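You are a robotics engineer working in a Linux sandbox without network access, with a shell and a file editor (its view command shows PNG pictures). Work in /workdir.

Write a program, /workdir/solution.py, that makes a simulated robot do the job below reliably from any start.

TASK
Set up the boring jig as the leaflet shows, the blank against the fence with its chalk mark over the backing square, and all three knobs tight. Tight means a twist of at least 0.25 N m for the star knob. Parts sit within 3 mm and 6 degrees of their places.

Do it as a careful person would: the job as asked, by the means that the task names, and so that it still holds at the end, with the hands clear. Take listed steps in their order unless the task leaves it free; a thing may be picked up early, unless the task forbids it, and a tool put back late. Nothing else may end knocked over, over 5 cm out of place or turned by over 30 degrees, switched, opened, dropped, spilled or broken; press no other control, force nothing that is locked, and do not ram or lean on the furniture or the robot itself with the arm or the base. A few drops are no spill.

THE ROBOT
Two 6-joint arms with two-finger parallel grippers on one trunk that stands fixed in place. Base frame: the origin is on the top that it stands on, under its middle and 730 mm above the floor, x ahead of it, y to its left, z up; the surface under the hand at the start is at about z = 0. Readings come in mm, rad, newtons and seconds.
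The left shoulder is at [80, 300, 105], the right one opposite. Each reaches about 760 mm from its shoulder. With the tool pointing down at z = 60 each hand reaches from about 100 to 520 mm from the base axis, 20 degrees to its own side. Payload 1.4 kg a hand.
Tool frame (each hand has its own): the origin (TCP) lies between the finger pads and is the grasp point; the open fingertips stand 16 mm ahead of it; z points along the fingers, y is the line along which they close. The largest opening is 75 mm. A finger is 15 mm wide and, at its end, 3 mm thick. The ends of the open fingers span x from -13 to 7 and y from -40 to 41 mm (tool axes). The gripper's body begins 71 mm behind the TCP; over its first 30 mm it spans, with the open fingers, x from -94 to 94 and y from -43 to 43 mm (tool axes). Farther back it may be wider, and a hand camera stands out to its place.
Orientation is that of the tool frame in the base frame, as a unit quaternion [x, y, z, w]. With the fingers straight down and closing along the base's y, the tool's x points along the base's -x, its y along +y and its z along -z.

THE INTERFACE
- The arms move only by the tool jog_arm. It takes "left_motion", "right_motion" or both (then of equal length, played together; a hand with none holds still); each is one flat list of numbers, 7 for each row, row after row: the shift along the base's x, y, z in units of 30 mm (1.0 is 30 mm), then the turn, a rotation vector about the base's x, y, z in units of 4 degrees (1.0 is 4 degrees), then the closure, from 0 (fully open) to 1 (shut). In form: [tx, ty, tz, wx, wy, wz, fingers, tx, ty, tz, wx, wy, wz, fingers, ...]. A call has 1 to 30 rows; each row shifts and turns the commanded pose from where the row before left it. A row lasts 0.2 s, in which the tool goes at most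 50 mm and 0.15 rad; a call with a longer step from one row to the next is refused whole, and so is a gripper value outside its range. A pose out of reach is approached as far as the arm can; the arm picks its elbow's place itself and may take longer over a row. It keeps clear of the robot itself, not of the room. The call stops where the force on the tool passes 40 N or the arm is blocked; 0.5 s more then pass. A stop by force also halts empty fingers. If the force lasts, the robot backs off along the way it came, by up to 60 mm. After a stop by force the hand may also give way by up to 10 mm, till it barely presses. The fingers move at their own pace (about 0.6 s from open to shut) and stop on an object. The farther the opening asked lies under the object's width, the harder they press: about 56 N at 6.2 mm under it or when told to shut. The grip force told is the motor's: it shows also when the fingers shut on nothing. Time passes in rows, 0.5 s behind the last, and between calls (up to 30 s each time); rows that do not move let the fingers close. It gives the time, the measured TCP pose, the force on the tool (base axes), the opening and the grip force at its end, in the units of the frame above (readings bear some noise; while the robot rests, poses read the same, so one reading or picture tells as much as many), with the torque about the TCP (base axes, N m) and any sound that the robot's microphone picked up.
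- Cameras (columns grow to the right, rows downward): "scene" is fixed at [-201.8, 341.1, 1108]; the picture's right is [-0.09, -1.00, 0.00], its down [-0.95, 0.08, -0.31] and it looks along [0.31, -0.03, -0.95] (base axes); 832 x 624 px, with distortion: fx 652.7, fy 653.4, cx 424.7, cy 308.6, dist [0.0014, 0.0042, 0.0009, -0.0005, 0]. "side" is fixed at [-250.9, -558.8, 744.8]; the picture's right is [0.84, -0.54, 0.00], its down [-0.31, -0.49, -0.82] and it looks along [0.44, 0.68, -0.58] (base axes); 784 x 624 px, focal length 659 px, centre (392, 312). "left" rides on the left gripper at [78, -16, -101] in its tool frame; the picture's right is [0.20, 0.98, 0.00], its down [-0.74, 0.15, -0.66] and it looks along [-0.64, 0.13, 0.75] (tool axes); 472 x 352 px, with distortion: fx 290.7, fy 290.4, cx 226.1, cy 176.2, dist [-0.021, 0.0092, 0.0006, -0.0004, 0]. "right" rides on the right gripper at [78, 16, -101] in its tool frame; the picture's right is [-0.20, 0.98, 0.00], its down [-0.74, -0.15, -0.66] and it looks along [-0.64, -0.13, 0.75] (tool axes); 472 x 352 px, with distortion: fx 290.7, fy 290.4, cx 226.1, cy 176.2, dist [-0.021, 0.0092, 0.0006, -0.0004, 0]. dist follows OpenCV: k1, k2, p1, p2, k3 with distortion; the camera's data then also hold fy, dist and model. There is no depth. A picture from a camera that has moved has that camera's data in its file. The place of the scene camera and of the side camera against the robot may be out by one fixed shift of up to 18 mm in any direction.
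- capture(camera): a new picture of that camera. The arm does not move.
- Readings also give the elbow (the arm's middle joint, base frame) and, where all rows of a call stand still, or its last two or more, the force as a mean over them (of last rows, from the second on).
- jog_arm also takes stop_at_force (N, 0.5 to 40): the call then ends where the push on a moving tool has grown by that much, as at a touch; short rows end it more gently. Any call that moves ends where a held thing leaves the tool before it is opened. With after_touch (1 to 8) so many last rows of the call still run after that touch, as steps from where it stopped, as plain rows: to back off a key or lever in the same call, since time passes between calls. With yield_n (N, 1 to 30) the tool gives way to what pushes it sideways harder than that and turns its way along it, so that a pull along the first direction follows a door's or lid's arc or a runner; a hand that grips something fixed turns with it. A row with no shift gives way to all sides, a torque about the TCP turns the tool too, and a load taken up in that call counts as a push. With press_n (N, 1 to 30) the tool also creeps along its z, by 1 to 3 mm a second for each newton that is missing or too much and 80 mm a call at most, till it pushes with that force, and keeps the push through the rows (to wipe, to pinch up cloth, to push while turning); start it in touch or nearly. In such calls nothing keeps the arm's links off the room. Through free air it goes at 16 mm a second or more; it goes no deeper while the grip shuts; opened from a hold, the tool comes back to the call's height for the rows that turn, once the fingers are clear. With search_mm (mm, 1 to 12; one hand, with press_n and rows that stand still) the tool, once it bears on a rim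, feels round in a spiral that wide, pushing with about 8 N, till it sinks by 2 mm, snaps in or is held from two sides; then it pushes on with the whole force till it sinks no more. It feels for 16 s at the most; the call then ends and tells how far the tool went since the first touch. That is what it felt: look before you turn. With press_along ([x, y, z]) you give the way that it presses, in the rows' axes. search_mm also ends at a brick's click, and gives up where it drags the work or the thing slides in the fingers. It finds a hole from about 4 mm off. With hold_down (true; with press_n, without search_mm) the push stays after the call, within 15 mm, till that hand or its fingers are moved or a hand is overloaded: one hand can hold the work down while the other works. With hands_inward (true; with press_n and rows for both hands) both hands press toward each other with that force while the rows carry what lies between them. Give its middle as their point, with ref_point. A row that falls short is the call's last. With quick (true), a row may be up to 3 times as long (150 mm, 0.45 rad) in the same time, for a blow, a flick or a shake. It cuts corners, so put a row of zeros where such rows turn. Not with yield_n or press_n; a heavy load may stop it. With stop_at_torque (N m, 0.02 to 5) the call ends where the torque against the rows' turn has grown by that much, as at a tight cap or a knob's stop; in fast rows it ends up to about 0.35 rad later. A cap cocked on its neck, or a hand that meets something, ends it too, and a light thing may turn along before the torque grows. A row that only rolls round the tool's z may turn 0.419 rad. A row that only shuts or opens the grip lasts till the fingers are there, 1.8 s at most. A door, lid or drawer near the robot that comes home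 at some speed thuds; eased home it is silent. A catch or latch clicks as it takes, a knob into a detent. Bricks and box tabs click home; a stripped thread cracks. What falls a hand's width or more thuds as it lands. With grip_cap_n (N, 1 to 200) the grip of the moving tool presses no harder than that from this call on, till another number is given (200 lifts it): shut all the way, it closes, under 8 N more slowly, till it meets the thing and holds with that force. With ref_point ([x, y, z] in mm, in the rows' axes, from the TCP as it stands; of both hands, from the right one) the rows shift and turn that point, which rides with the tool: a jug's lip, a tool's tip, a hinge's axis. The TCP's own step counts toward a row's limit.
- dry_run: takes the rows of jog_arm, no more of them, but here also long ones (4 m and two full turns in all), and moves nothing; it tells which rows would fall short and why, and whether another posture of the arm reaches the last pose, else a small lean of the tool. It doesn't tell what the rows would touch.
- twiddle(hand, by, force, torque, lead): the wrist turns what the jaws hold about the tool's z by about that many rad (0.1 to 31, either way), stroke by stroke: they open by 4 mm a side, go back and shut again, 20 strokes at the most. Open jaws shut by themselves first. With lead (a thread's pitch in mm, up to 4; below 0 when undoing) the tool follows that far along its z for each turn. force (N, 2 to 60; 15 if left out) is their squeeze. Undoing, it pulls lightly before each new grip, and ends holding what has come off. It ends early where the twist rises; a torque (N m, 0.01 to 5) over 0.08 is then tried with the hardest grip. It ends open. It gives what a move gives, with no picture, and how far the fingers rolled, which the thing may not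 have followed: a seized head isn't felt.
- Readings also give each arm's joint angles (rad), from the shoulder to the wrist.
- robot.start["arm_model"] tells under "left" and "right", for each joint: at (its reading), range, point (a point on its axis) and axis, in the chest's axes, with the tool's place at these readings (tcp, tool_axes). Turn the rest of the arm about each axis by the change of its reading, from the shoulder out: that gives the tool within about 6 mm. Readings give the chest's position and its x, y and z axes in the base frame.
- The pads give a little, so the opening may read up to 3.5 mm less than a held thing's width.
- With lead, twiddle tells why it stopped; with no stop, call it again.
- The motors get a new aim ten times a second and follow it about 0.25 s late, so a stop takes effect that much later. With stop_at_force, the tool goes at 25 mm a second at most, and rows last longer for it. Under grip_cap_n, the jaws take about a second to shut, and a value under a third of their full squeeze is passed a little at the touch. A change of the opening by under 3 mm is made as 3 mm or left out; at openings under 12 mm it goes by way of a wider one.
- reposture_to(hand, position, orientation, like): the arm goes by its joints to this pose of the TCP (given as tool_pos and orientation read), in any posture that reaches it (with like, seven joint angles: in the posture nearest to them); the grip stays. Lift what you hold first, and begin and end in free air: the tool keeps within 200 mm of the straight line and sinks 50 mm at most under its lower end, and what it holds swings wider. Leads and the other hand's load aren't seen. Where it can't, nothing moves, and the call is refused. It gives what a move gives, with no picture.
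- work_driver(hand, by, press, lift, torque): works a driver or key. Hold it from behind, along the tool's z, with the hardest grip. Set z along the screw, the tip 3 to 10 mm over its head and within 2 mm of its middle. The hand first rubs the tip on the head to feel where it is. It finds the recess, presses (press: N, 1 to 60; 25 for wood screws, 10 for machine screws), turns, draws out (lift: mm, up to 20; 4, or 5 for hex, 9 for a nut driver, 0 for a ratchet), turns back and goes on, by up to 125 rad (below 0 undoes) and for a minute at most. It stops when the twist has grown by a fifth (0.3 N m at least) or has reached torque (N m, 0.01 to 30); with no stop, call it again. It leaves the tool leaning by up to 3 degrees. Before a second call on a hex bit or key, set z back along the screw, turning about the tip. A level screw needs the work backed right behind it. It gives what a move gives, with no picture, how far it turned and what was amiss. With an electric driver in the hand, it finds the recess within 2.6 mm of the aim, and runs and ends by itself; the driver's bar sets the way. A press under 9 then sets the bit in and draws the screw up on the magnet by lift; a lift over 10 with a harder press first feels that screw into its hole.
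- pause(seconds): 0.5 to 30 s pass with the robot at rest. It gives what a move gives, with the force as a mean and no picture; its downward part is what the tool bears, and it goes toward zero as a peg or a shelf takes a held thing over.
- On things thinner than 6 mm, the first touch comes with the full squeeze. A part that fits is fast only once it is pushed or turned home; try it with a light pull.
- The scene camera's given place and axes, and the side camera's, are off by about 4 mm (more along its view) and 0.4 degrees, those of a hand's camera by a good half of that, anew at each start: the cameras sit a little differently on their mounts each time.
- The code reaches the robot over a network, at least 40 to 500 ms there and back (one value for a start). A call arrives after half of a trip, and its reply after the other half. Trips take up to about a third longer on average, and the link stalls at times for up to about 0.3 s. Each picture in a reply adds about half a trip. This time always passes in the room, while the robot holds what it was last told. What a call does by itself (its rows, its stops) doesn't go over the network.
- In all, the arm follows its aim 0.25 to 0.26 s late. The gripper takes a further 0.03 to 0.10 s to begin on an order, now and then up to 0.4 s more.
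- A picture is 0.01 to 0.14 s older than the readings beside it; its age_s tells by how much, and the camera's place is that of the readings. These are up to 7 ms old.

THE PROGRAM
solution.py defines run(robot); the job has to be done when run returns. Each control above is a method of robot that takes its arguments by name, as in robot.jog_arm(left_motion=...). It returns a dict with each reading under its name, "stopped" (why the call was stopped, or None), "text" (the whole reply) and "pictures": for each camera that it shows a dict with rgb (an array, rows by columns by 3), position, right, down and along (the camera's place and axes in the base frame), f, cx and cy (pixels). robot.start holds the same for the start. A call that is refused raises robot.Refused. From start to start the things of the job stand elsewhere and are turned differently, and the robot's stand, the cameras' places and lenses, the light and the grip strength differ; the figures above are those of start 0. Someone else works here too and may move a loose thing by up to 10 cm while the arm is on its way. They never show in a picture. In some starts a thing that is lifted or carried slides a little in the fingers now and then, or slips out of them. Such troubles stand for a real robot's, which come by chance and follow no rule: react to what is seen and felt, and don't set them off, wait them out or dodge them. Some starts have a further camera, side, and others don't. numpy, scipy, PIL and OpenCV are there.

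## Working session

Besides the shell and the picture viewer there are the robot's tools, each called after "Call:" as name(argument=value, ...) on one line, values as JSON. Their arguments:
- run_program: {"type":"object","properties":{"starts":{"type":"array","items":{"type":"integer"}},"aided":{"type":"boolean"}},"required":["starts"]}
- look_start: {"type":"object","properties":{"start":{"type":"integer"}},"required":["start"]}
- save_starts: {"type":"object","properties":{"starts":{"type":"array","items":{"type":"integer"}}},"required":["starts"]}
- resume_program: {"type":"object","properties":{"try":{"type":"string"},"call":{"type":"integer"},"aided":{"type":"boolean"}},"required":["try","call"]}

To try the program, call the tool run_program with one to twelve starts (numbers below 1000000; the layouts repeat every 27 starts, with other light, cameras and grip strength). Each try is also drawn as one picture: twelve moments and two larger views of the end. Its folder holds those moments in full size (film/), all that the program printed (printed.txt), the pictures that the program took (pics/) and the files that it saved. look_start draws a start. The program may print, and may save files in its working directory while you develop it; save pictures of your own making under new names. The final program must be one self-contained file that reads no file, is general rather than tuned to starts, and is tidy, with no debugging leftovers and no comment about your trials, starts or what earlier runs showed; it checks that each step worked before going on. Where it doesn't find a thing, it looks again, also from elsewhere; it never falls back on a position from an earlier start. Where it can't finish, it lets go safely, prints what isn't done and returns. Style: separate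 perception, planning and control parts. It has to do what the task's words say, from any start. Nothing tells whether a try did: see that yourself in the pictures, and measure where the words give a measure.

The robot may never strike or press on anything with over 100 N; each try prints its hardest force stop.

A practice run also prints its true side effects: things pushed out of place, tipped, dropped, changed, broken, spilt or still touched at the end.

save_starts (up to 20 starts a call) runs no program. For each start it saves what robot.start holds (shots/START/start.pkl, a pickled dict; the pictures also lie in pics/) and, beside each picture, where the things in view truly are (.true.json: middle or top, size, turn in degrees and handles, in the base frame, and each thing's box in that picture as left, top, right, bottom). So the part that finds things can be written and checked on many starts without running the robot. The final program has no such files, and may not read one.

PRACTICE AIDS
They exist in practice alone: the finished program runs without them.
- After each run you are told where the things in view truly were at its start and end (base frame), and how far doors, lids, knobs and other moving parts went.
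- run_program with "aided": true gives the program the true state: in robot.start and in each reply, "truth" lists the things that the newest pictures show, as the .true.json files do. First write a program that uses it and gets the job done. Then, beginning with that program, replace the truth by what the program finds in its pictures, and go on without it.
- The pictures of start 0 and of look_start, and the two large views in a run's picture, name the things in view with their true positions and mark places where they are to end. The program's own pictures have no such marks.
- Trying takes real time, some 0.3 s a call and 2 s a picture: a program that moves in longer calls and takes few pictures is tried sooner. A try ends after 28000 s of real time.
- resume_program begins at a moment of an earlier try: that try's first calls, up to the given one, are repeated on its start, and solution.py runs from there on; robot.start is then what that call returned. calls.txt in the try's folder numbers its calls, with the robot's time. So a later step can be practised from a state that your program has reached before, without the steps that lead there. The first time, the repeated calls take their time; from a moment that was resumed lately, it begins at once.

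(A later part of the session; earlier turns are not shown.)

```bash
cd /workdir && cat src/0_head.py src/1_geometry.py src/2_robot.py src/3_things.py
```

```text
"""Sets up the boring jig as its leaflet shows.

Lengths are in mm and poses are 4 x 4 matrices in the robot's base frame. The file has five parts:
geometry, models (of the robot and of the things), perception, planning and control.
"""
import contextlib
import copy
import itertools
from dataclasses import dataclass, field, replace

import cv2
import numpy as np
from scipy.optimize import least_squares
from scipy.spatial import ConvexHull
from scipy.spatial.transform import Rotation
# ======================================================================================
# Geometry
# ======================================================================================

DEG = np.pi / 180
UP = np.array([0., 0., 1.])


def rot_x(angle):
    c, s = np.cos(angle), np.sin(angle)
    return np.array([[1, 0, 0], [0, c, -s], [0, s, c]])


def rot_y(angle):
    c, s = np.cos(angle), np.sin(angle)
    return np.array([[c, 0, s], [0, 1, 0], [-s, 0, c]])


def rot_z(angle):
    c, s = np.cos(angle), np.sin(angle)
    return np.array([[c, -s, 0], [s, c, 0], [0, 0, 1]])


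def turn(vector):
    """The rotation matrix of a rotation vector."""
    return Rotation.from_rotvec(vector).as_matrix()


def turn_of(R):
    """The rotation vector of a rotation matrix."""
    return Rotation.from_matrix(R).as_rotvec()


def pose(R=None, at=(0, 0, 0)):
    T = np.eye(4)
    if R is not None:
        T[:3, :3] = R
    T[:3, 3] = at
    return T


def inverse(T):
    return pose(T[:3, :3].T, -T[:3, :3].T @ T[:3, 3])


def apply(T, points):
    return np.asarray(points) @ T[:3, :3].T + T[:3, 3]


def shifted(T, shift):
    return pose(T[:3, :3], T[:3, 3] + shift)


def nudged(T, step):
    """T turned about its own origin by step[:3], then shifted by step[3:], both in the outer axes."""
    return pose(turn(step[:3]) @ T[:3, :3], T[:3, 3] + step[3:])


def swung(T, centre, angle):
    """T turned about the upright through a point."""
    return pose(rot_z(angle) @ T[:3, :3], centre + rot_z(angle) @ (T[:3, 3] - centre))


def difference(T, origin):
    """The step that nudges origin into T."""
    return np.r_[turn_of(T[:3, :3] @ origin[:3, :3].T), T[:3, 3] - origin[:3, 3]]


def distance(A, B):
    return np.linalg.norm(A[:3, 3] - B[:3, 3])


def in_place(A, B, mm=2.6, degrees=4.):
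    """Whether two poses differ by less than a length and an angle."""
    return distance(A, B) < mm and np.linalg.norm(difference(A, B)[:3]) < degrees * DEG


def unit(vector):
    return vector / (np.linalg.norm(vector, axis=-1, keepdims=True) + 1e-12)


def angle_between(a, b):
    return np.arccos(np.clip(unit(a) @ unit(b), -1, 1))


def aligning(a, b):
    """The least rotation that takes direction a to direction b."""
    return turn(unit(np.cross(a, b)) * angle_between(a, b))


def rectangle(length, width, at=(0, 0)):
    return np.array([(-1, -1), (1, -1), (1, 1), (-1, 1)]) * (length / 2, width / 2) + at


def circle(radius, at=(0, 0), sides=24):
    angles = np.arange(sides) * 2 * np.pi / sides
    return np.c_[np.cos(angles), np.sin(angles)] * radius + at


def raised(outline, z):
    return np.c_[outline, np.full(len(outline), z)]


class Solid:
    """A convex body, kept as its corners and the planes of its faces."""

    def __init__(self, corners, planes=None):
        self.corners = np.asarray(corners, float)
        if planes is None:
            planes = np.unique(ConvexHull(self.corners).equations.round(5), axis=0)
        self.planes = planes
        self.low, self.high = self.corners.min(0), self.corners.max(0)

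    @classmethod
    def prism(cls, outline, bottom, top):
        return cls(np.vstack([raised(outline, bottom), raised(outline, top)]))

    @classmethod
    def box(cls, xs, ys, zs):
        return cls(list(itertools.product(xs, ys, zs)))

    def moved(self, T):
        normals = self.planes[:, :3] @ T[:3, :3].T
        return Solid(apply(T, self.corners), np.c_[normals, self.planes[:, 3] - normals @ T[:3, 3]])

    def gap(self, points):
        """A lower bound of each point's distance from the body; negative inside."""
        return (points @ self.planes[:, :3].T + self.planes[:, 3]).max(-1)

    def hides(self, eye, points, skin=0.4):
        """Whether the sight line from the eye to each point passes through the body, less a thin skin."""
        start = self.planes[:, :3] @ eye + self.planes[:, 3] + skin
        rate = (points - eye) @ self.planes[:, :3].T
        crossing = -start / np.where(np.abs(rate) < 1e-9, 1e-9, rate)
        enter = np.where(rate < 0, crossing, 0).max(1)
        leave = np.where(rate >= 0, crossing, 1).min(1)
        return np.maximum(enter, 0) < np.minimum(leave, 1)

    def surface(self, spacing):
        """Points spread over the body's faces."""
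        points = []
        for a, b, c in self.corners[ConvexHull(self.corners).simplices]:
            n = int(max(np.linalg.norm([b - a, c - a, c - b], axis=1)) / spacing * 2) + 1
            i, j = np.triu_indices(n + 1)
            points.append(a + np.outer(i, b - a) / n + np.outer(n - j, c - a) / n)
        points = np.vstack(points)
        keep = np.unique(np.round(points / spacing), axis=0, return_index=True)[1]
        return np.vstack([self.corners, points[keep]])
# ======================================================================================
# Models: the robot
# ======================================================================================

SIDES = {"left": 1, "right": -1}
JOINT_LOW = np.array([-2.583, -1.535, 0.035, -1.535, 0.035, -2.059])
JOINT_HIGH = np.array([3.019, 2.059, 3.054, 1.535, 3.106, 2.059])
UPPER_ARM, FOREARM, WRIST, FLANGE = 264, np.array([-60, 0, 245]), 74, np.array([44, 0, 166.3])
FULL_OPENING = 75.0
TOOL_DOWN = np.diag([-1., 1., -1.])


def shoulder(sign):
    return np.array([60., 300. * sign, 105.])


def link_frames(q, sign):
    """The frames of an arm's six links and, last, of its tool."""
    steps = (pose(rot_z(-sign * q[0]), shoulder(sign)), pose(rot_y(q[1]), (20, 0, 0)),
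             pose(rot_y(q[2]), (0, 0, UPPER_ARM)), pose(rot_y(q[3]), FOREARM),
             pose(rot_x(-sign * (q[4] - np.pi / 2)), (0, 0, WRIST)), pose(rot_z(-sign * q[5])),
             pose(at=FLANGE))
    return list(itertools.accumulate(steps, np.matmul))


def position_slopes(q, sign):
    """How the tool's position changes with each joint angle, as a 3 x 6 matrix."""
    at = link_frames(q, sign)[6][:3, 3]
    return np.array([(link_frames(q + 1e-5 * step, sign)[6][:3, 3] - at) / 1e-5 for step in np.eye(6)]).T


def solve_joints(T, sign):
    """The joint angles that put the tool at T with the elbow up, or None."""
    R = T[:3, :3]
    wrist = T[:3, 3] - R @ FLANGE - shoulder(sign)
    swing = np.arctan2(wrist[1], wrist[0])
    local = rot_z(-swing) @ R
    pitch = np.arctan2(local[0, 2], local[2, 2]) % (2 * np.pi)
    lean = -np.arcsin(np.clip(local[1, 2], -1, 1))
    rest = rot_x(-lean) @ rot_y(-pitch) @ local
    out = np.hypot(wrist[0], wrist[1]) - 20 - WRIST * np.sin(pitch)
    height = wrist[2] - WRIST * np.cos(pitch)
    forearm = np.hypot(FOREARM[0], FOREARM[2])
    cosine = (out ** 2 + height ** 2 - UPPER_ARM ** 2 - forearm ** 2) / (2 * UPPER_ARM * forearm)
    if abs(cosine) >= 1:
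        return None
    bend = np.arccos(cosine)
    lift = np.arctan2(out, height) - np.arctan2(forearm * np.sin(bend), UPPER_ARM + forearm * cosine)
    elbow = bend + np.arctan2(-FOREARM[0], FOREARM[2])
    roll = np.arctan2(rest[1, 0], rest[0, 0])
    return np.array([-sign * swing, lift, elbow, pitch - lift - elbow, np.pi / 2 - sign * lean, -sign * roll])


def joint_room(q):
    """How far the joints are from their nearest limit."""
    return -1. if q is None else min((q - JOINT_LOW).min(), (JOINT_HIGH - q).min())


def finger_section(z, back, thick_front, thick_back):
    return [(7, 0, z), (7, thick_front, z), (back, 0, z), (back, thick_back, z)]


FINGER_SECTIONS = (finger_section(16.4, -5.6, 2.7, 2.2), finger_section(-11.2, -28.5, 7.5, 3.5),
                   finger_section(-50.7, -63, 24, 8), finger_section(-72, -85, 24, 10))
FINGER_PIECES = {
    side: [Solid(np.array(a + b) * (1, side, 1)) for a, b in zip(FINGER_SECTIONS, FINGER_SECTIONS[1:])]
    for side in (1, -1)}
FINGER_POINTS = np.vstack([piece.surface(step) for piece, step in zip(FINGER_PIECES[1], (4, 7, 12))])
PALM = Solid.box((-94, 9), (-62, 62), (-101, -66))
PALM_POINTS = PALM.surface(20)


def finger_solids(opening):
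    return [piece.moved(pose(at=(0, side * opening / 2, 0))) for side in (1, -1) for piece in FINGER_PIECES[side]]


def finger_points(opening):
    points = FINGER_POINTS + (0, opening / 2, 0)
    return np.vstack([points, points * (1, -1, 1)])


def balls(a, b, radius):
    count = int(np.linalg.norm(np.subtract(b, a)) / (0.7 * radius)) + 2
    return np.c_[np.linspace(a, b, count), np.full(count, radius)]


def link_balls(sign):
    """Balls (x, y, z, radius) that cover the links and the hand's camera, by the index of their frame."""
    camera = (88, -16 * sign, -120)
    return {1: balls((0, 0, 60), (0, 0, UPPER_ARM), 42),
            2: np.vstack([balls((0, 0, 0), (-60, 0, 50), 55), balls((-60, 0, 70), FOREARM, 42)]),
            3: balls((0, 0, 40), (-55, 0, 70), 48),
            6: np.vstack([balls((-44, 0, -166), (-44, 0, -115), 40), balls(camera, camera, 26),
                          balls(camera, (-20, 0, -130), 14)])}


LINK_BALLS = {sign: link_balls(sign) for sign in SIDES.values()}


def arm_balls(frames, sign):
    """The balls of an arm whose links lie at the given frames."""
    return np.vstack([np.c_[apply(frames[i], b[:, :3]), b[:, 3]] for i, b in LINK_BALLS[sign].items()])


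MAST = [Solid.prism(circle(53, sides=12), 0, 60), Solid.prism(circle(42, sides=12), 60, 115),
        Solid(np.vstack([raised(circle(26, (-5, 0), 8), 115), raised(circle(26, (-162, 0), 8), 556)])),
        Solid.prism(circle(26, (-162, 0), 8), 556, 700), Solid.box((-165, -85), (-68, 68), (640, 735))]
STAND = MAST + [solid for sign in SIDES.values() for solid in (
    Solid.prism(circle(45, shoulder(sign)[:2], 12), 0, 150), Solid.prism(rectangle(76, 204, shoulder(sign)[:2]), 0, 8))]
# About here the robot's own guard stops a hand that nears the foot of an arm.
GUARDED = [solid for sign in SIDES.values() for solid in (
    Solid.prism(circle(55, shoulder(sign)[:2], 12), 0, 150), Solid.prism(rectangle(76, 224, shoulder(sign)[:2]), 0, 60))]
# ======================================================================================
# Models: the jig and its parts
# ======================================================================================

def line_edges(a, b, spacing=1.5):
    """Samples (point, direction) along a straight edge."""
    a, b = np.asarray(a, float), np.asarray(b, float)
    count = max(1, round(np.linalg.norm(b - a) / spacing))
    along = (np.arange(count)[:, None] + 0.5) / count
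    return np.hstack([a + along * (b - a), np.tile(unit(b - a), (count, 1))])


def loop_edges(outline, z):
    points = raised(outline, z)
    return np.vstack([line_edges(a, b) for a, b in zip(points, np.roll(points, -1, 0))])


class Shape:
    """A rigid shape: prisms along z, with marks on them whose edges show in a picture."""

    def __init__(self, prisms, marks=(), solids=None):
        self.prisms = prisms
        self.solids = solids or [Solid.prism(*prism) for prism in prisms]
        rims = [loop_edges(outline, z) for outline, *heights in prisms for z in heights]
        self.fixed_edges = np.vstack(rims + list(marks))
        self.corners = np.vstack([solid.corners for solid in self.solids] or [self.fixed_edges[:, :3]])
        self.radius = np.linalg.norm(self.corners, axis=1).max()

    def edges(self, eye):
        """Edge samples for an eye given in the shape's frame, with the upright edges of its contour."""
        found = [self.fixed_edges]
        for outline, bottom, top in self.prisms:
            sides, sight = np.roll(outline, -1, 0) - outline, eye[:2] - outline
            facing = sides[:, 1] * sight[:, 0] > sides[:, 0] * sight[:, 1]
            shown = np.ones(4, bool) if len(outline) == 4 else facing != np.roll(facing, 1)
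            found += [line_edges((*p, bottom), (*p, top)) for p in outline[shown]]
        return np.vstack(found)


def block(length, width, height, marks=()):
    return Shape([(rectangle(length, width), -height / 2, height / 2)], marks)


def bore(radius, height, at=(0, 0)):
    return [loop_edges(circle(radius, at), z) for z in (-height / 2, height / 2)]


def washer():
    """Its side mirrors the surroundings, so only the edges of its top count."""
    return Shape([], [loop_edges(circle(r), 1.5) for r in (12.1, 4.35)], [Solid.prism(circle(12), -1.5, 1.5)])


def star_knob():
    angles = np.arange(60) * 6 * DEG
    lobes = np.abs(np.cos(3 * angles)) ** 2.14
    outline = np.c_[np.cos(angles), np.sin(angles)] * (15 + 6 * lobes)[:, None]
    arms = [outline[(np.r_[-3:4, 27:34] + 10 * k) % 60] for k in range(3)]
    hub = (circle(10), -12, 0)
    solids = [Solid.prism(part, 0, 12) for part in arms + [circle(15)]] + [Solid.prism(*hub)]
    return Shape([(outline, 0, 12), hub], bore(4.2, 24) + bore(6.1, 24), solids)


BASE_HEIGHT, BASE_FEET = 38, 2
POCKET, HEEL_POCKET, CLAMP_STUD = (-30, 10), (35, -69), (35, -35)
FENCE_STUDS = ((-115, 53.4), (115, 53.4))
INNER_HOLES, OUTER_HOLES = ((-70.7, 10), (80.7, 10)), ((-105, 10), (115, 10))
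STUD_TOPS = {FENCE_STUDS[0]: 40, FENCE_STUDS[1]: 40, CLAMP_STUD: 43}
MARK_OFFSET = -35.9
FINGER_NOTCHES = [Solid.box(xs, ys, (-BASE_HEIGHT, top)) for xs, ys, top in (
    ((-150, 150), (-90, 90), -12), ((-150, -43), (-90, 90), 0), ((-17, 150), (-90, 90), 0),
    ((-43, -17), (-90, -33), 0), ((-43, -17), (53, 90), 0))]


def jig_base(outline=True):
    """The base, or only its studs and recesses; its frame lies on its top, with the fence's side toward +y."""
    a, b, c = 25.6, 13, 43
    half = np.array([(-a, -a), (-b, -a), (-b, -c), (b, -c), (b, -a), (a, -a)])
    recesses = [np.vstack([half, -half]) + POCKET, rectangle(37.3, 25.4, HEEL_POCKET)]
    recesses += [circle(5.8, hole) for hole in INNER_HOLES + OUTER_HOLES]
    studs = [(circle(4, stud, 16), 0, top) for stud, top in STUD_TOPS.items()]
    slab = [(rectangle(300, 180), BASE_FEET - BASE_HEIGHT, 0)] if outline else []
    return Shape(slab + studs, [loop_edges(r, 0) for r in recesses])


@dataclass(eq=False)
class Kind:
    """A kind of thing.

    colour: warmth, tint and lightness (see log_colour), each less that of the bench top.
    folds: how many turns about z leave it looking the same (0 for a round thing).
    rests: its usual resting poses on a flat top, as (rotation, height of its origin).
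    """
    name: str
    shape: Shape
    colour: tuple
    folds: int
    rests: list = field(default_factory=list)

    def __post_init__(self):
        self.rests = [(R, -(self.shape.corners @ R[2]).min()) for R in [np.eye(3)] + self.rests]
        self.points = np.vstack([solid.surface(8) for solid in self.shape.solids if self.shape.radius < 145]
                                or [self.shape.corners])


BASE = Kind("base", jig_base(), (.29, -.09, .12), 1)
BASE_DETAILS = jig_base(outline=False)
SQUARE = Kind("backing square", block(50, 50, 12), (.46, -.06, -.17), 4)
FENCE = Kind("fence", block(280, 40, 30, bore(4.5, 30, (-115, 0)) + bore(4.5, 30, (115, 0))), (.45, -.05, .03), 2)
WASHER = Kind("washer", washer(), (-.11, .045, -.1), 0)
KNOB = Kind("star knob", star_knob(), (0, .04, -1.15), 6, [rot_x(50 * DEG), rot_x(90 * DEG), rot_x(180 * DEG)])
PIN = Kind("stop pin", Shape([(circle(10), -4, 18), (circle(5), -18, -4)]), (-.8, .1, -.4), 0,
           [rot_x(90 * DEG), rot_x(180 * DEG)])
HEEL = Kind("heel block", block(36, 24, 26), (.21, -.07, .25), 2)
BLANK = Kind("blank", block(130, 46, 22, [loop_edges(circle(r, (MARK_OFFSET, 0), 36), 11) for r in (17.9, 20.1)]),
             (.27, .11, -.55), 1)
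BAR = Kind("clamp bar", block(94, 28, 14, bore(4.5, 14)), (.85, .8, -.68), 2)
BOARD = Kind("knob board", block(160, 124, 15), (.23, .01, -.65), 2)
HOLDER = Kind("pin holder", block(90, 40, 20), (.24, .02, -.5), 2)
LEAFLET = Kind("leaflet", block(420, 300, 2, [loop_edges(rectangle(114, 68, (126, -105)), 1)]), (-.05, .01, .35), 1,
               [rot_x(60 * DEG)])
LEAFLET_FOOT, BOARD_TOP, COLLAR_TOP = 7, 15, 23
# About the base's middle: the walls behind and to the left, and the next workplace with its own leaflet.
SURROUNDS = [Solid.box((470, 770), (-1500, 1500), (0, 1500)), Solid.box((-1000, 1500), (535, 835), (0, 1500)),
             Solid.box((-50, 470), (-1500, -464), (0, 42)), Solid.box((235, 470), (-1500, -585), (0, 280))]


@dataclass(eq=False)
class Thing:
    """A thing in the room. Once it is fitted to the jig, seat is its pose in the base's frame."""
    kind: Kind
    T: np.ndarray
    merit: float = 1.
    seat: np.ndarray = None
    attempts: int = 0

    def solids(self):
        return [solid.moved(self.T) for solid in self.kind.shape.solids]


class World:
    """What is known of the bench."""

    def __init__(self):
        self.base = None
        self.things = []
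        self.walls = []

    def set_base(self, T):
        if self.base is None:
            self.base = Thing(BASE, T)
            self.things.append(self.base)
            self.walls = [solid.moved(pose(at=(*T[:2, 3], 0))) for solid in SURROUNDS]
        self.base.T = T
        for thing in self.things:
            if thing.seat is not None:
                thing.T = T @ thing.seat

    def loose(self, kind):
        return [thing for thing in self.things if thing.kind is kind and thing.seat is None]

    def forget(self, thing):
        if thing in self.things:
            self.things.remove(thing)

    def forget_within(self, thing):
        """Forgets the smaller loose things that were thought to be where this one is."""
        if thing in self.things and thing.kind is not HOLDER and thing.merit > 0.8:
            self.things = [other for other in self.things if other.seat is not None
                           or other.kind.shape.radius >= thing.kind.shape.radius
                           or thing.solids()[0].gap(other.T[:3, 3]) > -2]

    def solids(self, *left_out):
        return [solid for thing in self.things if thing not in left_out for solid in thing.solids()]

    def jig(self):
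        """The base and the parts that are on it."""
        return [thing for thing in self.things if thing is self.base or thing.seat is not None]

    def fitted(self):
        """The solids of the parts that are on the jig."""
        return [solid for thing in self.things if thing.seat is not None for solid in thing.solids()]

    def floors(self, point, reach=0):
        """The heights of the flat tops at or near a point, from the highest down to the bench."""
        tops = []
        for thing in self.things:
            if thing.kind in (BASE, BOARD) or (thing.kind in (FENCE, BLANK) and thing.seat is not None):
                slab = thing.solids()[0]
                if slab.gap(np.r_[point[:2], (slab.low + slab.high)[2] / 2]) < reach:
                    tops.append(BOARD_TOP if thing.kind is BOARD else BASE_HEIGHT + 2 * (
                        0 if thing is self.base else thing.kind.rests[0][1]))
        return sorted(tops, reverse=True) + [0]
```

```bash
cd /workdir && cat src/4_vision.py src/5_search.py
```

```text
# ======================================================================================
# Perception: pictures and shape fitting
# ======================================================================================

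def camera_pose(picture):
    """The camera's pose as the robot reports it."""
    axes = np.array([picture["right"], picture["down"], picture["along"]]).T
    return pose(Rotation.from_matrix(axes).as_matrix(), picture["position"])


class View:
    """A picture with its camera's pose and a mask of what the robot hides in it."""

    def __init__(self, picture, T):
        self.rgb = picture["rgb"]
        self.focal = np.array([picture["f"], picture.get("fy", picture["f"])])
        self.centre = np.array([picture["cx"], picture["cy"]])
        self.lens = picture.get("dist", np.zeros(5))
        self.T = T
        self.tone = cv2.GaussianBlur(np.sqrt(self.rgb.astype(np.float32) / 255), (0, 0), 0.7)
        self.hidden = np.zeros(self.rgb.shape[:2], np.uint8)
        self.bench_colour = np.zeros(3)

    @property
    def eye(self):
        return self.T[:3, 3]

    def depth(self, points):
        return (points - self.eye) @ self.T[:3, 2]

    def scale(self, point):
        """Pixels per mm at a point."""
        return self.focal[0] / max(self.depth(point), 20)

    def pixels(self, points):
        local = (points - self.eye) @ self.T[:3, :3]
        x, y = np.moveaxis(local[..., :2] / np.maximum(local[..., 2:], 1), -1, 0)
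        x, y = np.clip(x, -4, 4), np.clip(y, -4, 4)
        k1, k2, p1, p2 = self.lens[:4]
        r2 = np.minimum(x * x + y * y, 2)
        radial = 1 + k1 * r2 + k2 * r2 * r2
        bent = np.stack([x * radial + 2 * p1 * x * y + p2 * (r2 + 2 * x * x),
                         y * radial + p1 * (r2 + 2 * y * y) + 2 * p2 * x * y], -1)
        return bent * self.focal + self.centre

    def point_at(self, uv, z):
        """The point at height z that shows at pixel uv."""
        aim = np.array(uv, float)
        for _ in range(3):
            ray = self.T[:3, :3] @ np.r_[(aim - self.centre) / self.focal, 1]
            aim += uv - self.pixels(self.eye + 100 * ray)
        return self.eye + ray * (z - self.eye[2]) / min(ray[2], -1e-3)

    def shows(self, uv):
        """Whether the pixels lie in the picture and are not hidden by the robot."""
        rows, columns = self.hidden.shape
        u, v = np.round(uv[..., 0]).astype(int), np.round(uv[..., 1]).astype(int)
        inside = (u >= 2) & (v >= 2) & (u < columns - 2) & (v < rows - 2)
        return inside & (self.hidden[np.clip(v, 0, rows - 1), np.clip(u, 0, columns - 1)] == 0)

    def paint(self, image, points, grow=0, origin=(0, 0)):
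        """Marks the outline of a convex set of points in an image, grown by some pixels."""
        points = points[self.depth(points) > 5]
        if len(points) > 2:
            hull = cv2.convexHull(np.round((self.pixels(points) - origin) * 8).astype(np.int32))
            cv2.fillConvexPoly(image, hull, 1, shift=3)
            if grow >= 1:
                cv2.polylines(image, [hull], True, 1, 2 * round(grow), shift=3)

    def hide_solids(self, solids, margin):
        for solid in solids:
            self.paint(self.hidden, solid.corners, margin * self.scale(solid.corners.mean(0)))

    def hide_balls(self, spheres, margin):
        for *centre, radius in spheres:
            centre = np.array(centre)
            if self.depth(centre) > radius + 20:
                u, v = self.pixels(centre)
                cv2.circle(self.hidden, (round(u), round(v)), round((radius + margin) * self.scale(centre)), 1, -1)

    def without(self, things, others=()):
        """A copy in which the edges of known things are hidden too, so that they cannot be taken for another's."""
        view = copy.copy(self)
        marks = np.zeros_like(self.hidden)
        for thing in things:
            u, v = np.round(visible_edges(self, thing.kind.shape, thing.T, others, 1)[1]).astype(int).T
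            marks[v, u] = 1
        view.hidden = self.hidden | cv2.dilate(marks, np.ones((4, 4), np.uint8))
        return view


def sample(image, uv):
    uv = uv.astype(np.float32)
    return cv2.remap(image, uv[..., 0], uv[..., 1], cv2.INTER_LINEAR, borderMode=cv2.BORDER_REPLICATE)


def visible_edges(view, shape, T, others=(), spacing=3.0):
    """The shape's edge samples that the view shows: points in the shape, pixels and pixel normals."""
    eye = apply(inverse(T), view.eye)
    edges = shape.edges(eye)
    edges = edges[::max(1, round(spacing / (1.5 * view.scale(T[:3, 3]))))]
    points = apply(T, edges[:, :3])
    uv = view.pixels(points)
    keep = view.shows(uv) & (view.depth(points) > 20)
    edges, points, uv = edges[keep], points[keep], uv[keep]
    keep = np.ones(len(edges), bool)
    for solid in shape.solids:
        keep &= ~solid.hides(eye, edges[:, :3])
    for solid in others:
        keep &= ~solid.hides(view.eye, points)
    edges, points, uv = edges[keep], points[keep], uv[keep]
    along = unit(view.pixels(points + 0.2 * edges[:, 3:] @ T[:3, :3].T) - uv)
    return edges[:, :3], uv, np.c_[along[:, 1], -along[:, 0]]


def nearest_edges(view, uv, normals, reach):
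    """For each sample: how far along its normal the picture's likeliest edge lies, and its contrast."""
    offsets = np.arange(-reach - 1, reach + 1.01, 0.5)
    line = uv[:, None] + offsets[:, None] * normals[:, None]
    across = np.c_[-normals[:, 1], normals[:, 0]][:, None]
    profile = sum(sample(view.tone, line + side * across) for side in (-1.2, 0, 1.2)) / 3
    slope = np.linalg.norm(profile[:, 2:] - profile[:, :-2], axis=2)
    inner, offsets = slope[:, 1:-1], offsets[2:-2]
    peaks = (inner >= slope[:, 2:]) & (inner > slope[:, :-2]) & view.shows(line[:, 2:-2])
    merit = peaks * inner * np.exp(-0.5 * (offsets / (0.7 * reach)) ** 2)
    best, rows = merit.argmax(1), np.arange(len(uv))
    before, peak, after = (slope[rows, best + k] for k in range(3))
    fine = 0.25 * (before - after) / np.minimum(before - 2 * peak + after, -1e-6)
    return offsets[best] + np.clip(fine, -0.5, 0.5), np.where(merit.max(1) > 0, peak, 0)


@dataclass
class Fit:
    """A fitted pose, the share of its edges that the pictures bear out, and the pictures' information on it."""
    T: np.ndarray
    support: float = 0.
    count: int = 0
    information: np.ndarray = field(default_factory=lambda: np.zeros((6, 6)))


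def belief(turns, shifts, axes=np.eye(3)):
    """The information matrix of a pose known to so many degrees and mm about and along the given axes."""
    frame = np.kron(np.eye(2), axes)
    return frame @ np.diag(np.r_[np.multiply(turns, DEG), shifts] ** -2.) @ frame.T


def fit_shape(views, shape, T, prior, others=(), reaches=(6, 4, 3, 2, 2), expected=None):
    """Moves the shape from T until its edges lie on those of the pictures; the prior holds it near expected."""
    expected = T if expected is None else expected
    for reach in reaches:
        matches = []
        for view in views:
            points, uv, normals = visible_edges(view, shape, T, others)
            if len(points):
                offsets, contrast = nearest_edges(view, uv, normals, reach)
                trust = contrast ** 2 / (contrast ** 2 + 0.02 ** 2)
                matches.append((view, points, uv + offsets[:, None] * normals, normals, trust))
        if not matches:
            return Fit(T)
        for _ in range(3):
            slopes, misses, weights = [], [], []
            for view, points, targets, normals, trust in matches:
                world = apply(T, points)
                local = (world - view.eye) @ view.T[:3, :3]
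                gain = normals * view.focal / local[:, 2:]
                pull = np.c_[gain, -(gain * local[:, :2]).sum(1) / local[:, 2]] @ view.T[:3, :3].T
                miss = ((targets - view.pixels(world)) * normals).sum(1)
                slopes.append(np.hstack([np.cross(world - T[:3, 3], pull), pull]))
                misses.append(miss)
                weights.append(trust / (1 + (miss / (0.35 * reach)) ** 2) ** 2)
            slopes, misses, weights = np.vstack(slopes), np.concatenate(misses), np.concatenate(weights)
            worth = 4 * weights * min(1, 60 / len(weights))  # neighbouring samples share their errors
            information = slopes.T @ (slopes * worth[:, None])
            pull = slopes.T @ (worth * misses) - prior @ difference(T, expected)
            T = nudged(T, np.linalg.solve(information + prior, pull))
    return Fit(T, weights.mean(), len(weights), information)
# ======================================================================================
# Perception: finding things
# ======================================================================================

def log_colour(tone):
    """Warmth (red over blue), tint (both over green) and lightness of square-root encoded pixels, as logs."""
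    red, green, blue = np.moveaxis(np.log(tone ** 2 * 255 + 4), -1, 0)
    return np.stack([red - blue, red + blue - 2 * green, green], -1)


def colour_odds(colours, colour, gloss=0.22):
    """How well bench-relative colours agree with one colour; shade makes a surface darker and warmer."""
    warmth, tint, light = np.moveaxis(colours - colour, -1, 0)
    shade = np.maximum(-light, 0)
    spread = (((warmth - 0.12 * shade) / (0.055 + 0.15 * abs(colour[0]) + 0.04 * shade)) ** 2
              + (tint / (0.03 + 0.2 * abs(colour[1]))) ** 2 + (light / np.where(light < 0, 0.4, gloss)) ** 2)
    return (1 + spread / 8) ** -4


def likeness(colours, kind):
    """From 0 to 1: how sure it is that bench-relative colours belong to the kind."""
    odds = colour_odds(colours, kind.colour, 0.7 if kind is WASHER else 0.22)
    return odds / (odds + colour_odds(colours, (0, 0, 0)) + 0.06)


def bench_colour(view, covered):
    """The colour of the bench top where the given solids leave it bare, or None if too little of it shows."""
    grid = np.stack(np.meshgrid(np.arange(0, 500, 8.), np.arange(-800, 800, 8.), [0.]), -1).reshape(-1, 3)
    grid = grid[view.shows(view.pixels(grid)) & (view.depth(grid) > 50)]
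    for solid in covered:
        grid = grid[~solid.hides(view.eye, grid, skin=-8)]
    if len(grid) < 150:
        return None
    colours = log_colour(sample(cv2.blur(view.tone, (5, 5)), view.pixels(grid)[:, None])[:, 0])
    middle = np.median(colours, axis=0)
    for width in (0.14, 0.07, 0.04):
        near = np.linalg.norm((colours - middle) * (1, 1, 0.1), axis=1) < width
        middle = np.median(colours[near], axis=0) if near.any() else middle
    return middle


class Overhead:
    """A part of a picture redrawn on a level plane, where a thing's top keeps its shape wherever it lies."""

    def __init__(self, view, centre, extent, z, cell):
        self.view, self.z, self.cell = view, z, cell
        counts = np.ceil(np.broadcast_to(extent, 2) / cell).astype(int)
        self.corner = np.asarray(centre[:2]) - counts * cell
        xs, ys = (self.corner[k] + cell * np.arange(2 * counts[k] + 1) for k in (0, 1))
        points = np.stack(np.meshgrid(xs, ys, [z]), -1)[:, :, 0]
        uv = view.pixels(points)
        blur = 0.4 * cell * view.scale(np.r_[centre[:2], z])
        self.shown = view.shows(uv) & (view.depth(points) > 20)
        self.tone = sample(cv2.GaussianBlur(view.tone, (0, 0), blur) if blur > 0.6 else view.tone, uv)

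    def cells(self, points):
        """Where the sight lines to the points cross the plane, in cells."""
        rays = points - self.view.eye
        crossing = self.view.eye[:2] + rays[:, :2] * (self.z - self.view.eye[2]) / np.minimum(rays[:, 2:], -5)
        return (crossing - self.corner) / self.cell

    def cover(self, solids):
        """A mask of the cells in which the solids show."""
        mask = np.zeros(self.shown.shape, np.uint8)
        for solid in solids:
            outline = np.round(np.clip(self.cells(solid.corners), -2000, 2000) * 8).astype(np.int32)
            cv2.fillConvexPoly(mask, cv2.convexHull(outline), 1, shift=3)
        return mask

    def features(self, kind, others):
        """Three layers: likeness to the kind's colour, and the direction of edges as a doubled angle."""
        gx, gy = cv2.Sobel(self.tone, -1, 1, 0) / 4, cv2.Sobel(self.tone, -1, 0, 1) / 4
        energy = (gx * gx + gy * gy).sum(2) + 0.04 ** 2
        alike = likeness(log_colour(self.tone) - self.view.bench_colour, kind)
        layers = np.dstack([alike, (gx * gx - gy * gy).sum(2) / energy, 2 * (gx * gy).sum(2) / energy])
        layers[~self.shown] = (0.2, 0, 0)
        layers[cv2.dilate(self.cover(others), np.ones((3, 3), np.uint8)) > 0] = 0
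        return cv2.GaussianBlur(layers.astype(np.float32), (0, 0), 0.7)

    def template(self, shape, T):
        """What the shape at T should give in the feature layers, and the cell of the template's corner."""
        spread = self.cells(apply(T, shape.corners))
        low = np.floor(spread.min(0)).astype(int) - 5
        size = np.ceil(spread.max(0)).astype(int) + 6 - low
        inside = np.zeros(size[::-1], np.uint8)
        for solid in shape.solids:
            outline = np.round((self.cells(apply(T, solid.corners)) - low) * 8).astype(np.int32)
            cv2.fillConvexPoly(inside, cv2.convexHull(outline), 1, shift=3)
        core = cv2.erode(inside, np.ones((3, 3), np.uint8))
        ring = cv2.dilate(inside, np.ones((7, 7), np.uint8)) - inside
        layers = np.zeros((*inside.shape, 3), np.float32)
        layers[..., 0] = core / max(core.sum(), 1) - ring / ring.sum()
        eye = apply(inverse(T), self.view.eye)
        edges = shape.edges(eye)[::max(1, int(self.cell / 1.5))]
        for solid in shape.solids:
            edges = edges[~solid.hides(eye, edges[:, :3])]
        at = self.cells(apply(T, edges[:, :3]))
        dx, dy = unit(self.cells(apply(T, edges[:, :3] + 0.2 * edges[:, 3:])) - at).T
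        u, v = np.round(at - low).astype(int).T
        np.add.at(layers[..., 1:], (v, u), np.c_[dy * dy - dx * dx, -2 * dx * dy] / len(edges))
        return layers, low


def search_cell(kind):
    """The cell size of an overhead picture that suits the kind."""
    length, width = np.sort(np.ptp(kind.shape.corners, axis=0))[:0:-1]
    return float(np.clip(np.sqrt(length * width) / 22, 1.3, 8))


def resting_poses(kind, rest, at, floor=0., yaws=None):
    """The poses of a kind in one of its rests at a place, in steps of yaw that a search can tell apart."""
    R, height = rest
    upright = abs(R[2, 2]) > 0.99
    step = min(1.6 * search_cell(kind) / kind.shape.radius, 20 * DEG)
    if upright and not kind.folds:
        yaws = [0.]
    elif yaws is None:
        span = 2 * np.pi / (kind.folds if upright else 1)
        yaws = np.linspace(0, span, int(span / step) + 1, endpoint=False)
    else:
        yaws = np.linspace(*yaws, int((yaws[1] - yaws[0]) / step) + 2)
    spins = [0.] if upright or kind.folds < 6 else [0., np.pi / kind.folds]
    return [pose(rot_z(yaw) @ R @ rot_z(spin), (*at[:2], floor + height)) for yaw in yaws for spin in spins]


def best_matches(view, kind, poses, radius, count=1, others=(), by_colour=1.):
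    """Slides each of the poses by up to the radius and gives the best (score, pose) pairs, apart from each other."""
    shape, first, cell = kind.shape, poses[0], search_cell(kind)
    top = apply(first, shape.corners)[:, 2].max()
    z = top if abs(first[2, 2]) > 0.99 and kind is not BASE else first[2, 3]
    slide = np.ceil(np.broadcast_to(radius, 2) / cell).astype(int)
    slant = np.linalg.norm(first[:2, 3] - view.eye[:2]) / max(view.eye[2] - top, 30)
    border = shape.radius + min(1.5 * top * slant, 2 * shape.radius) + 8 * cell
    plane = Overhead(view, first[:3, 3], slide * cell + border, z, cell)
    features = plane.features(kind, others) * np.float32([by_colour, 1, 1])
    maps = np.zeros((len(poses), *(2 * slide[::-1] + 1)), np.float32)
    for i, T in enumerate(poses):
        if np.abs(plane.cells(apply(T, shape.corners)) - plane.cells(T[None, :3, 3])).max() < border / cell - 7:
            template, low = plane.template(shape, T)
            (u0, v0), (u1, v1) = low - slide, low + slide + template.shape[1::-1]
            if min(u0, v0) >= 0 and u1 <= features.shape[1] and v1 <= features.shape[0]:
                maps[i] = cv2.matchTemplate(features[v0:v1, u0:u1], template, cv2.TM_CCORR)
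    which, scores = maps.argmax(0), maps.max(0)
    found = []
    for _ in range(count):
        v, u = np.unravel_index(scores.argmax(), scores.shape)
        found.append((float(scores[v, u]), shifted(poses[which[v, u]], np.r_[((u, v) - slide) * cell, 0])))
        cv2.circle(scores, (int(u), int(v)), int(0.8 * shape.radius / cell), -1., -1)
    return found


def colour_contrast(view, kind, T, others=()):
    """How much more the shape's area has the kind's colour than its surroundings, and the share of it in view."""
    inside, covered = np.zeros_like(view.hidden), np.zeros_like(view.hidden)
    for solid in kind.shape.solids:
        view.paint(inside, apply(T, solid.corners))
    for solid in others:
        view.paint(covered, solid.corners)
    area = cv2.contourArea(cv2.convexHull(view.pixels(apply(T, kind.shape.corners)).astype(np.float32)))
    width = int(np.clip(np.sqrt(area) / 8, 2, 8))
    ring = cv2.dilate(inside, np.ones((2 * width + 1,) * 2, np.uint8)) > cv2.dilate(inside, np.ones((3, 3), np.uint8))
    open_ = (view.hidden == 0) & (covered == 0)
    inside = (inside > 0) & open_
    if inside.sum() < 10:
        return 0., 0.
    means = [likeness(log_colour(view.tone[part]) - view.bench_colour, kind).sum() / max(part.sum(), 1)
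             for part in (inside, ring & open_)]
    return means[0] - 0.7 * means[1], min(inside.sum() / area, 1.)


@dataclass
class Sighting:
    """A thing as one picture shows it; merit runs from 0 (not there) to about 1."""
    T: np.ndarray
    merit: float
    support: float
    contrast: float
    share: float


def confirm(view, kind, T, prior, others=()):
    """Fits the kind near T and rates how well the picture bears it out."""
    reach = np.clip(2 * search_cell(kind) * view.scale(T[:3, 3]), 3, 8)
    fit = fit_shape([view], kind.shape, T, prior, others, (reach, 0.7 * reach, 2.5, 2, 2))
    contrast, share = colour_contrast(view, kind, fit.T, others)
    merit = fit.support / 0.7 * np.clip(contrast / 0.55, 0, 1.2) * min(1, 0.3 + 1.4 * share)
    return Sighting(fit.T, merit, fit.support, contrast, share)
```

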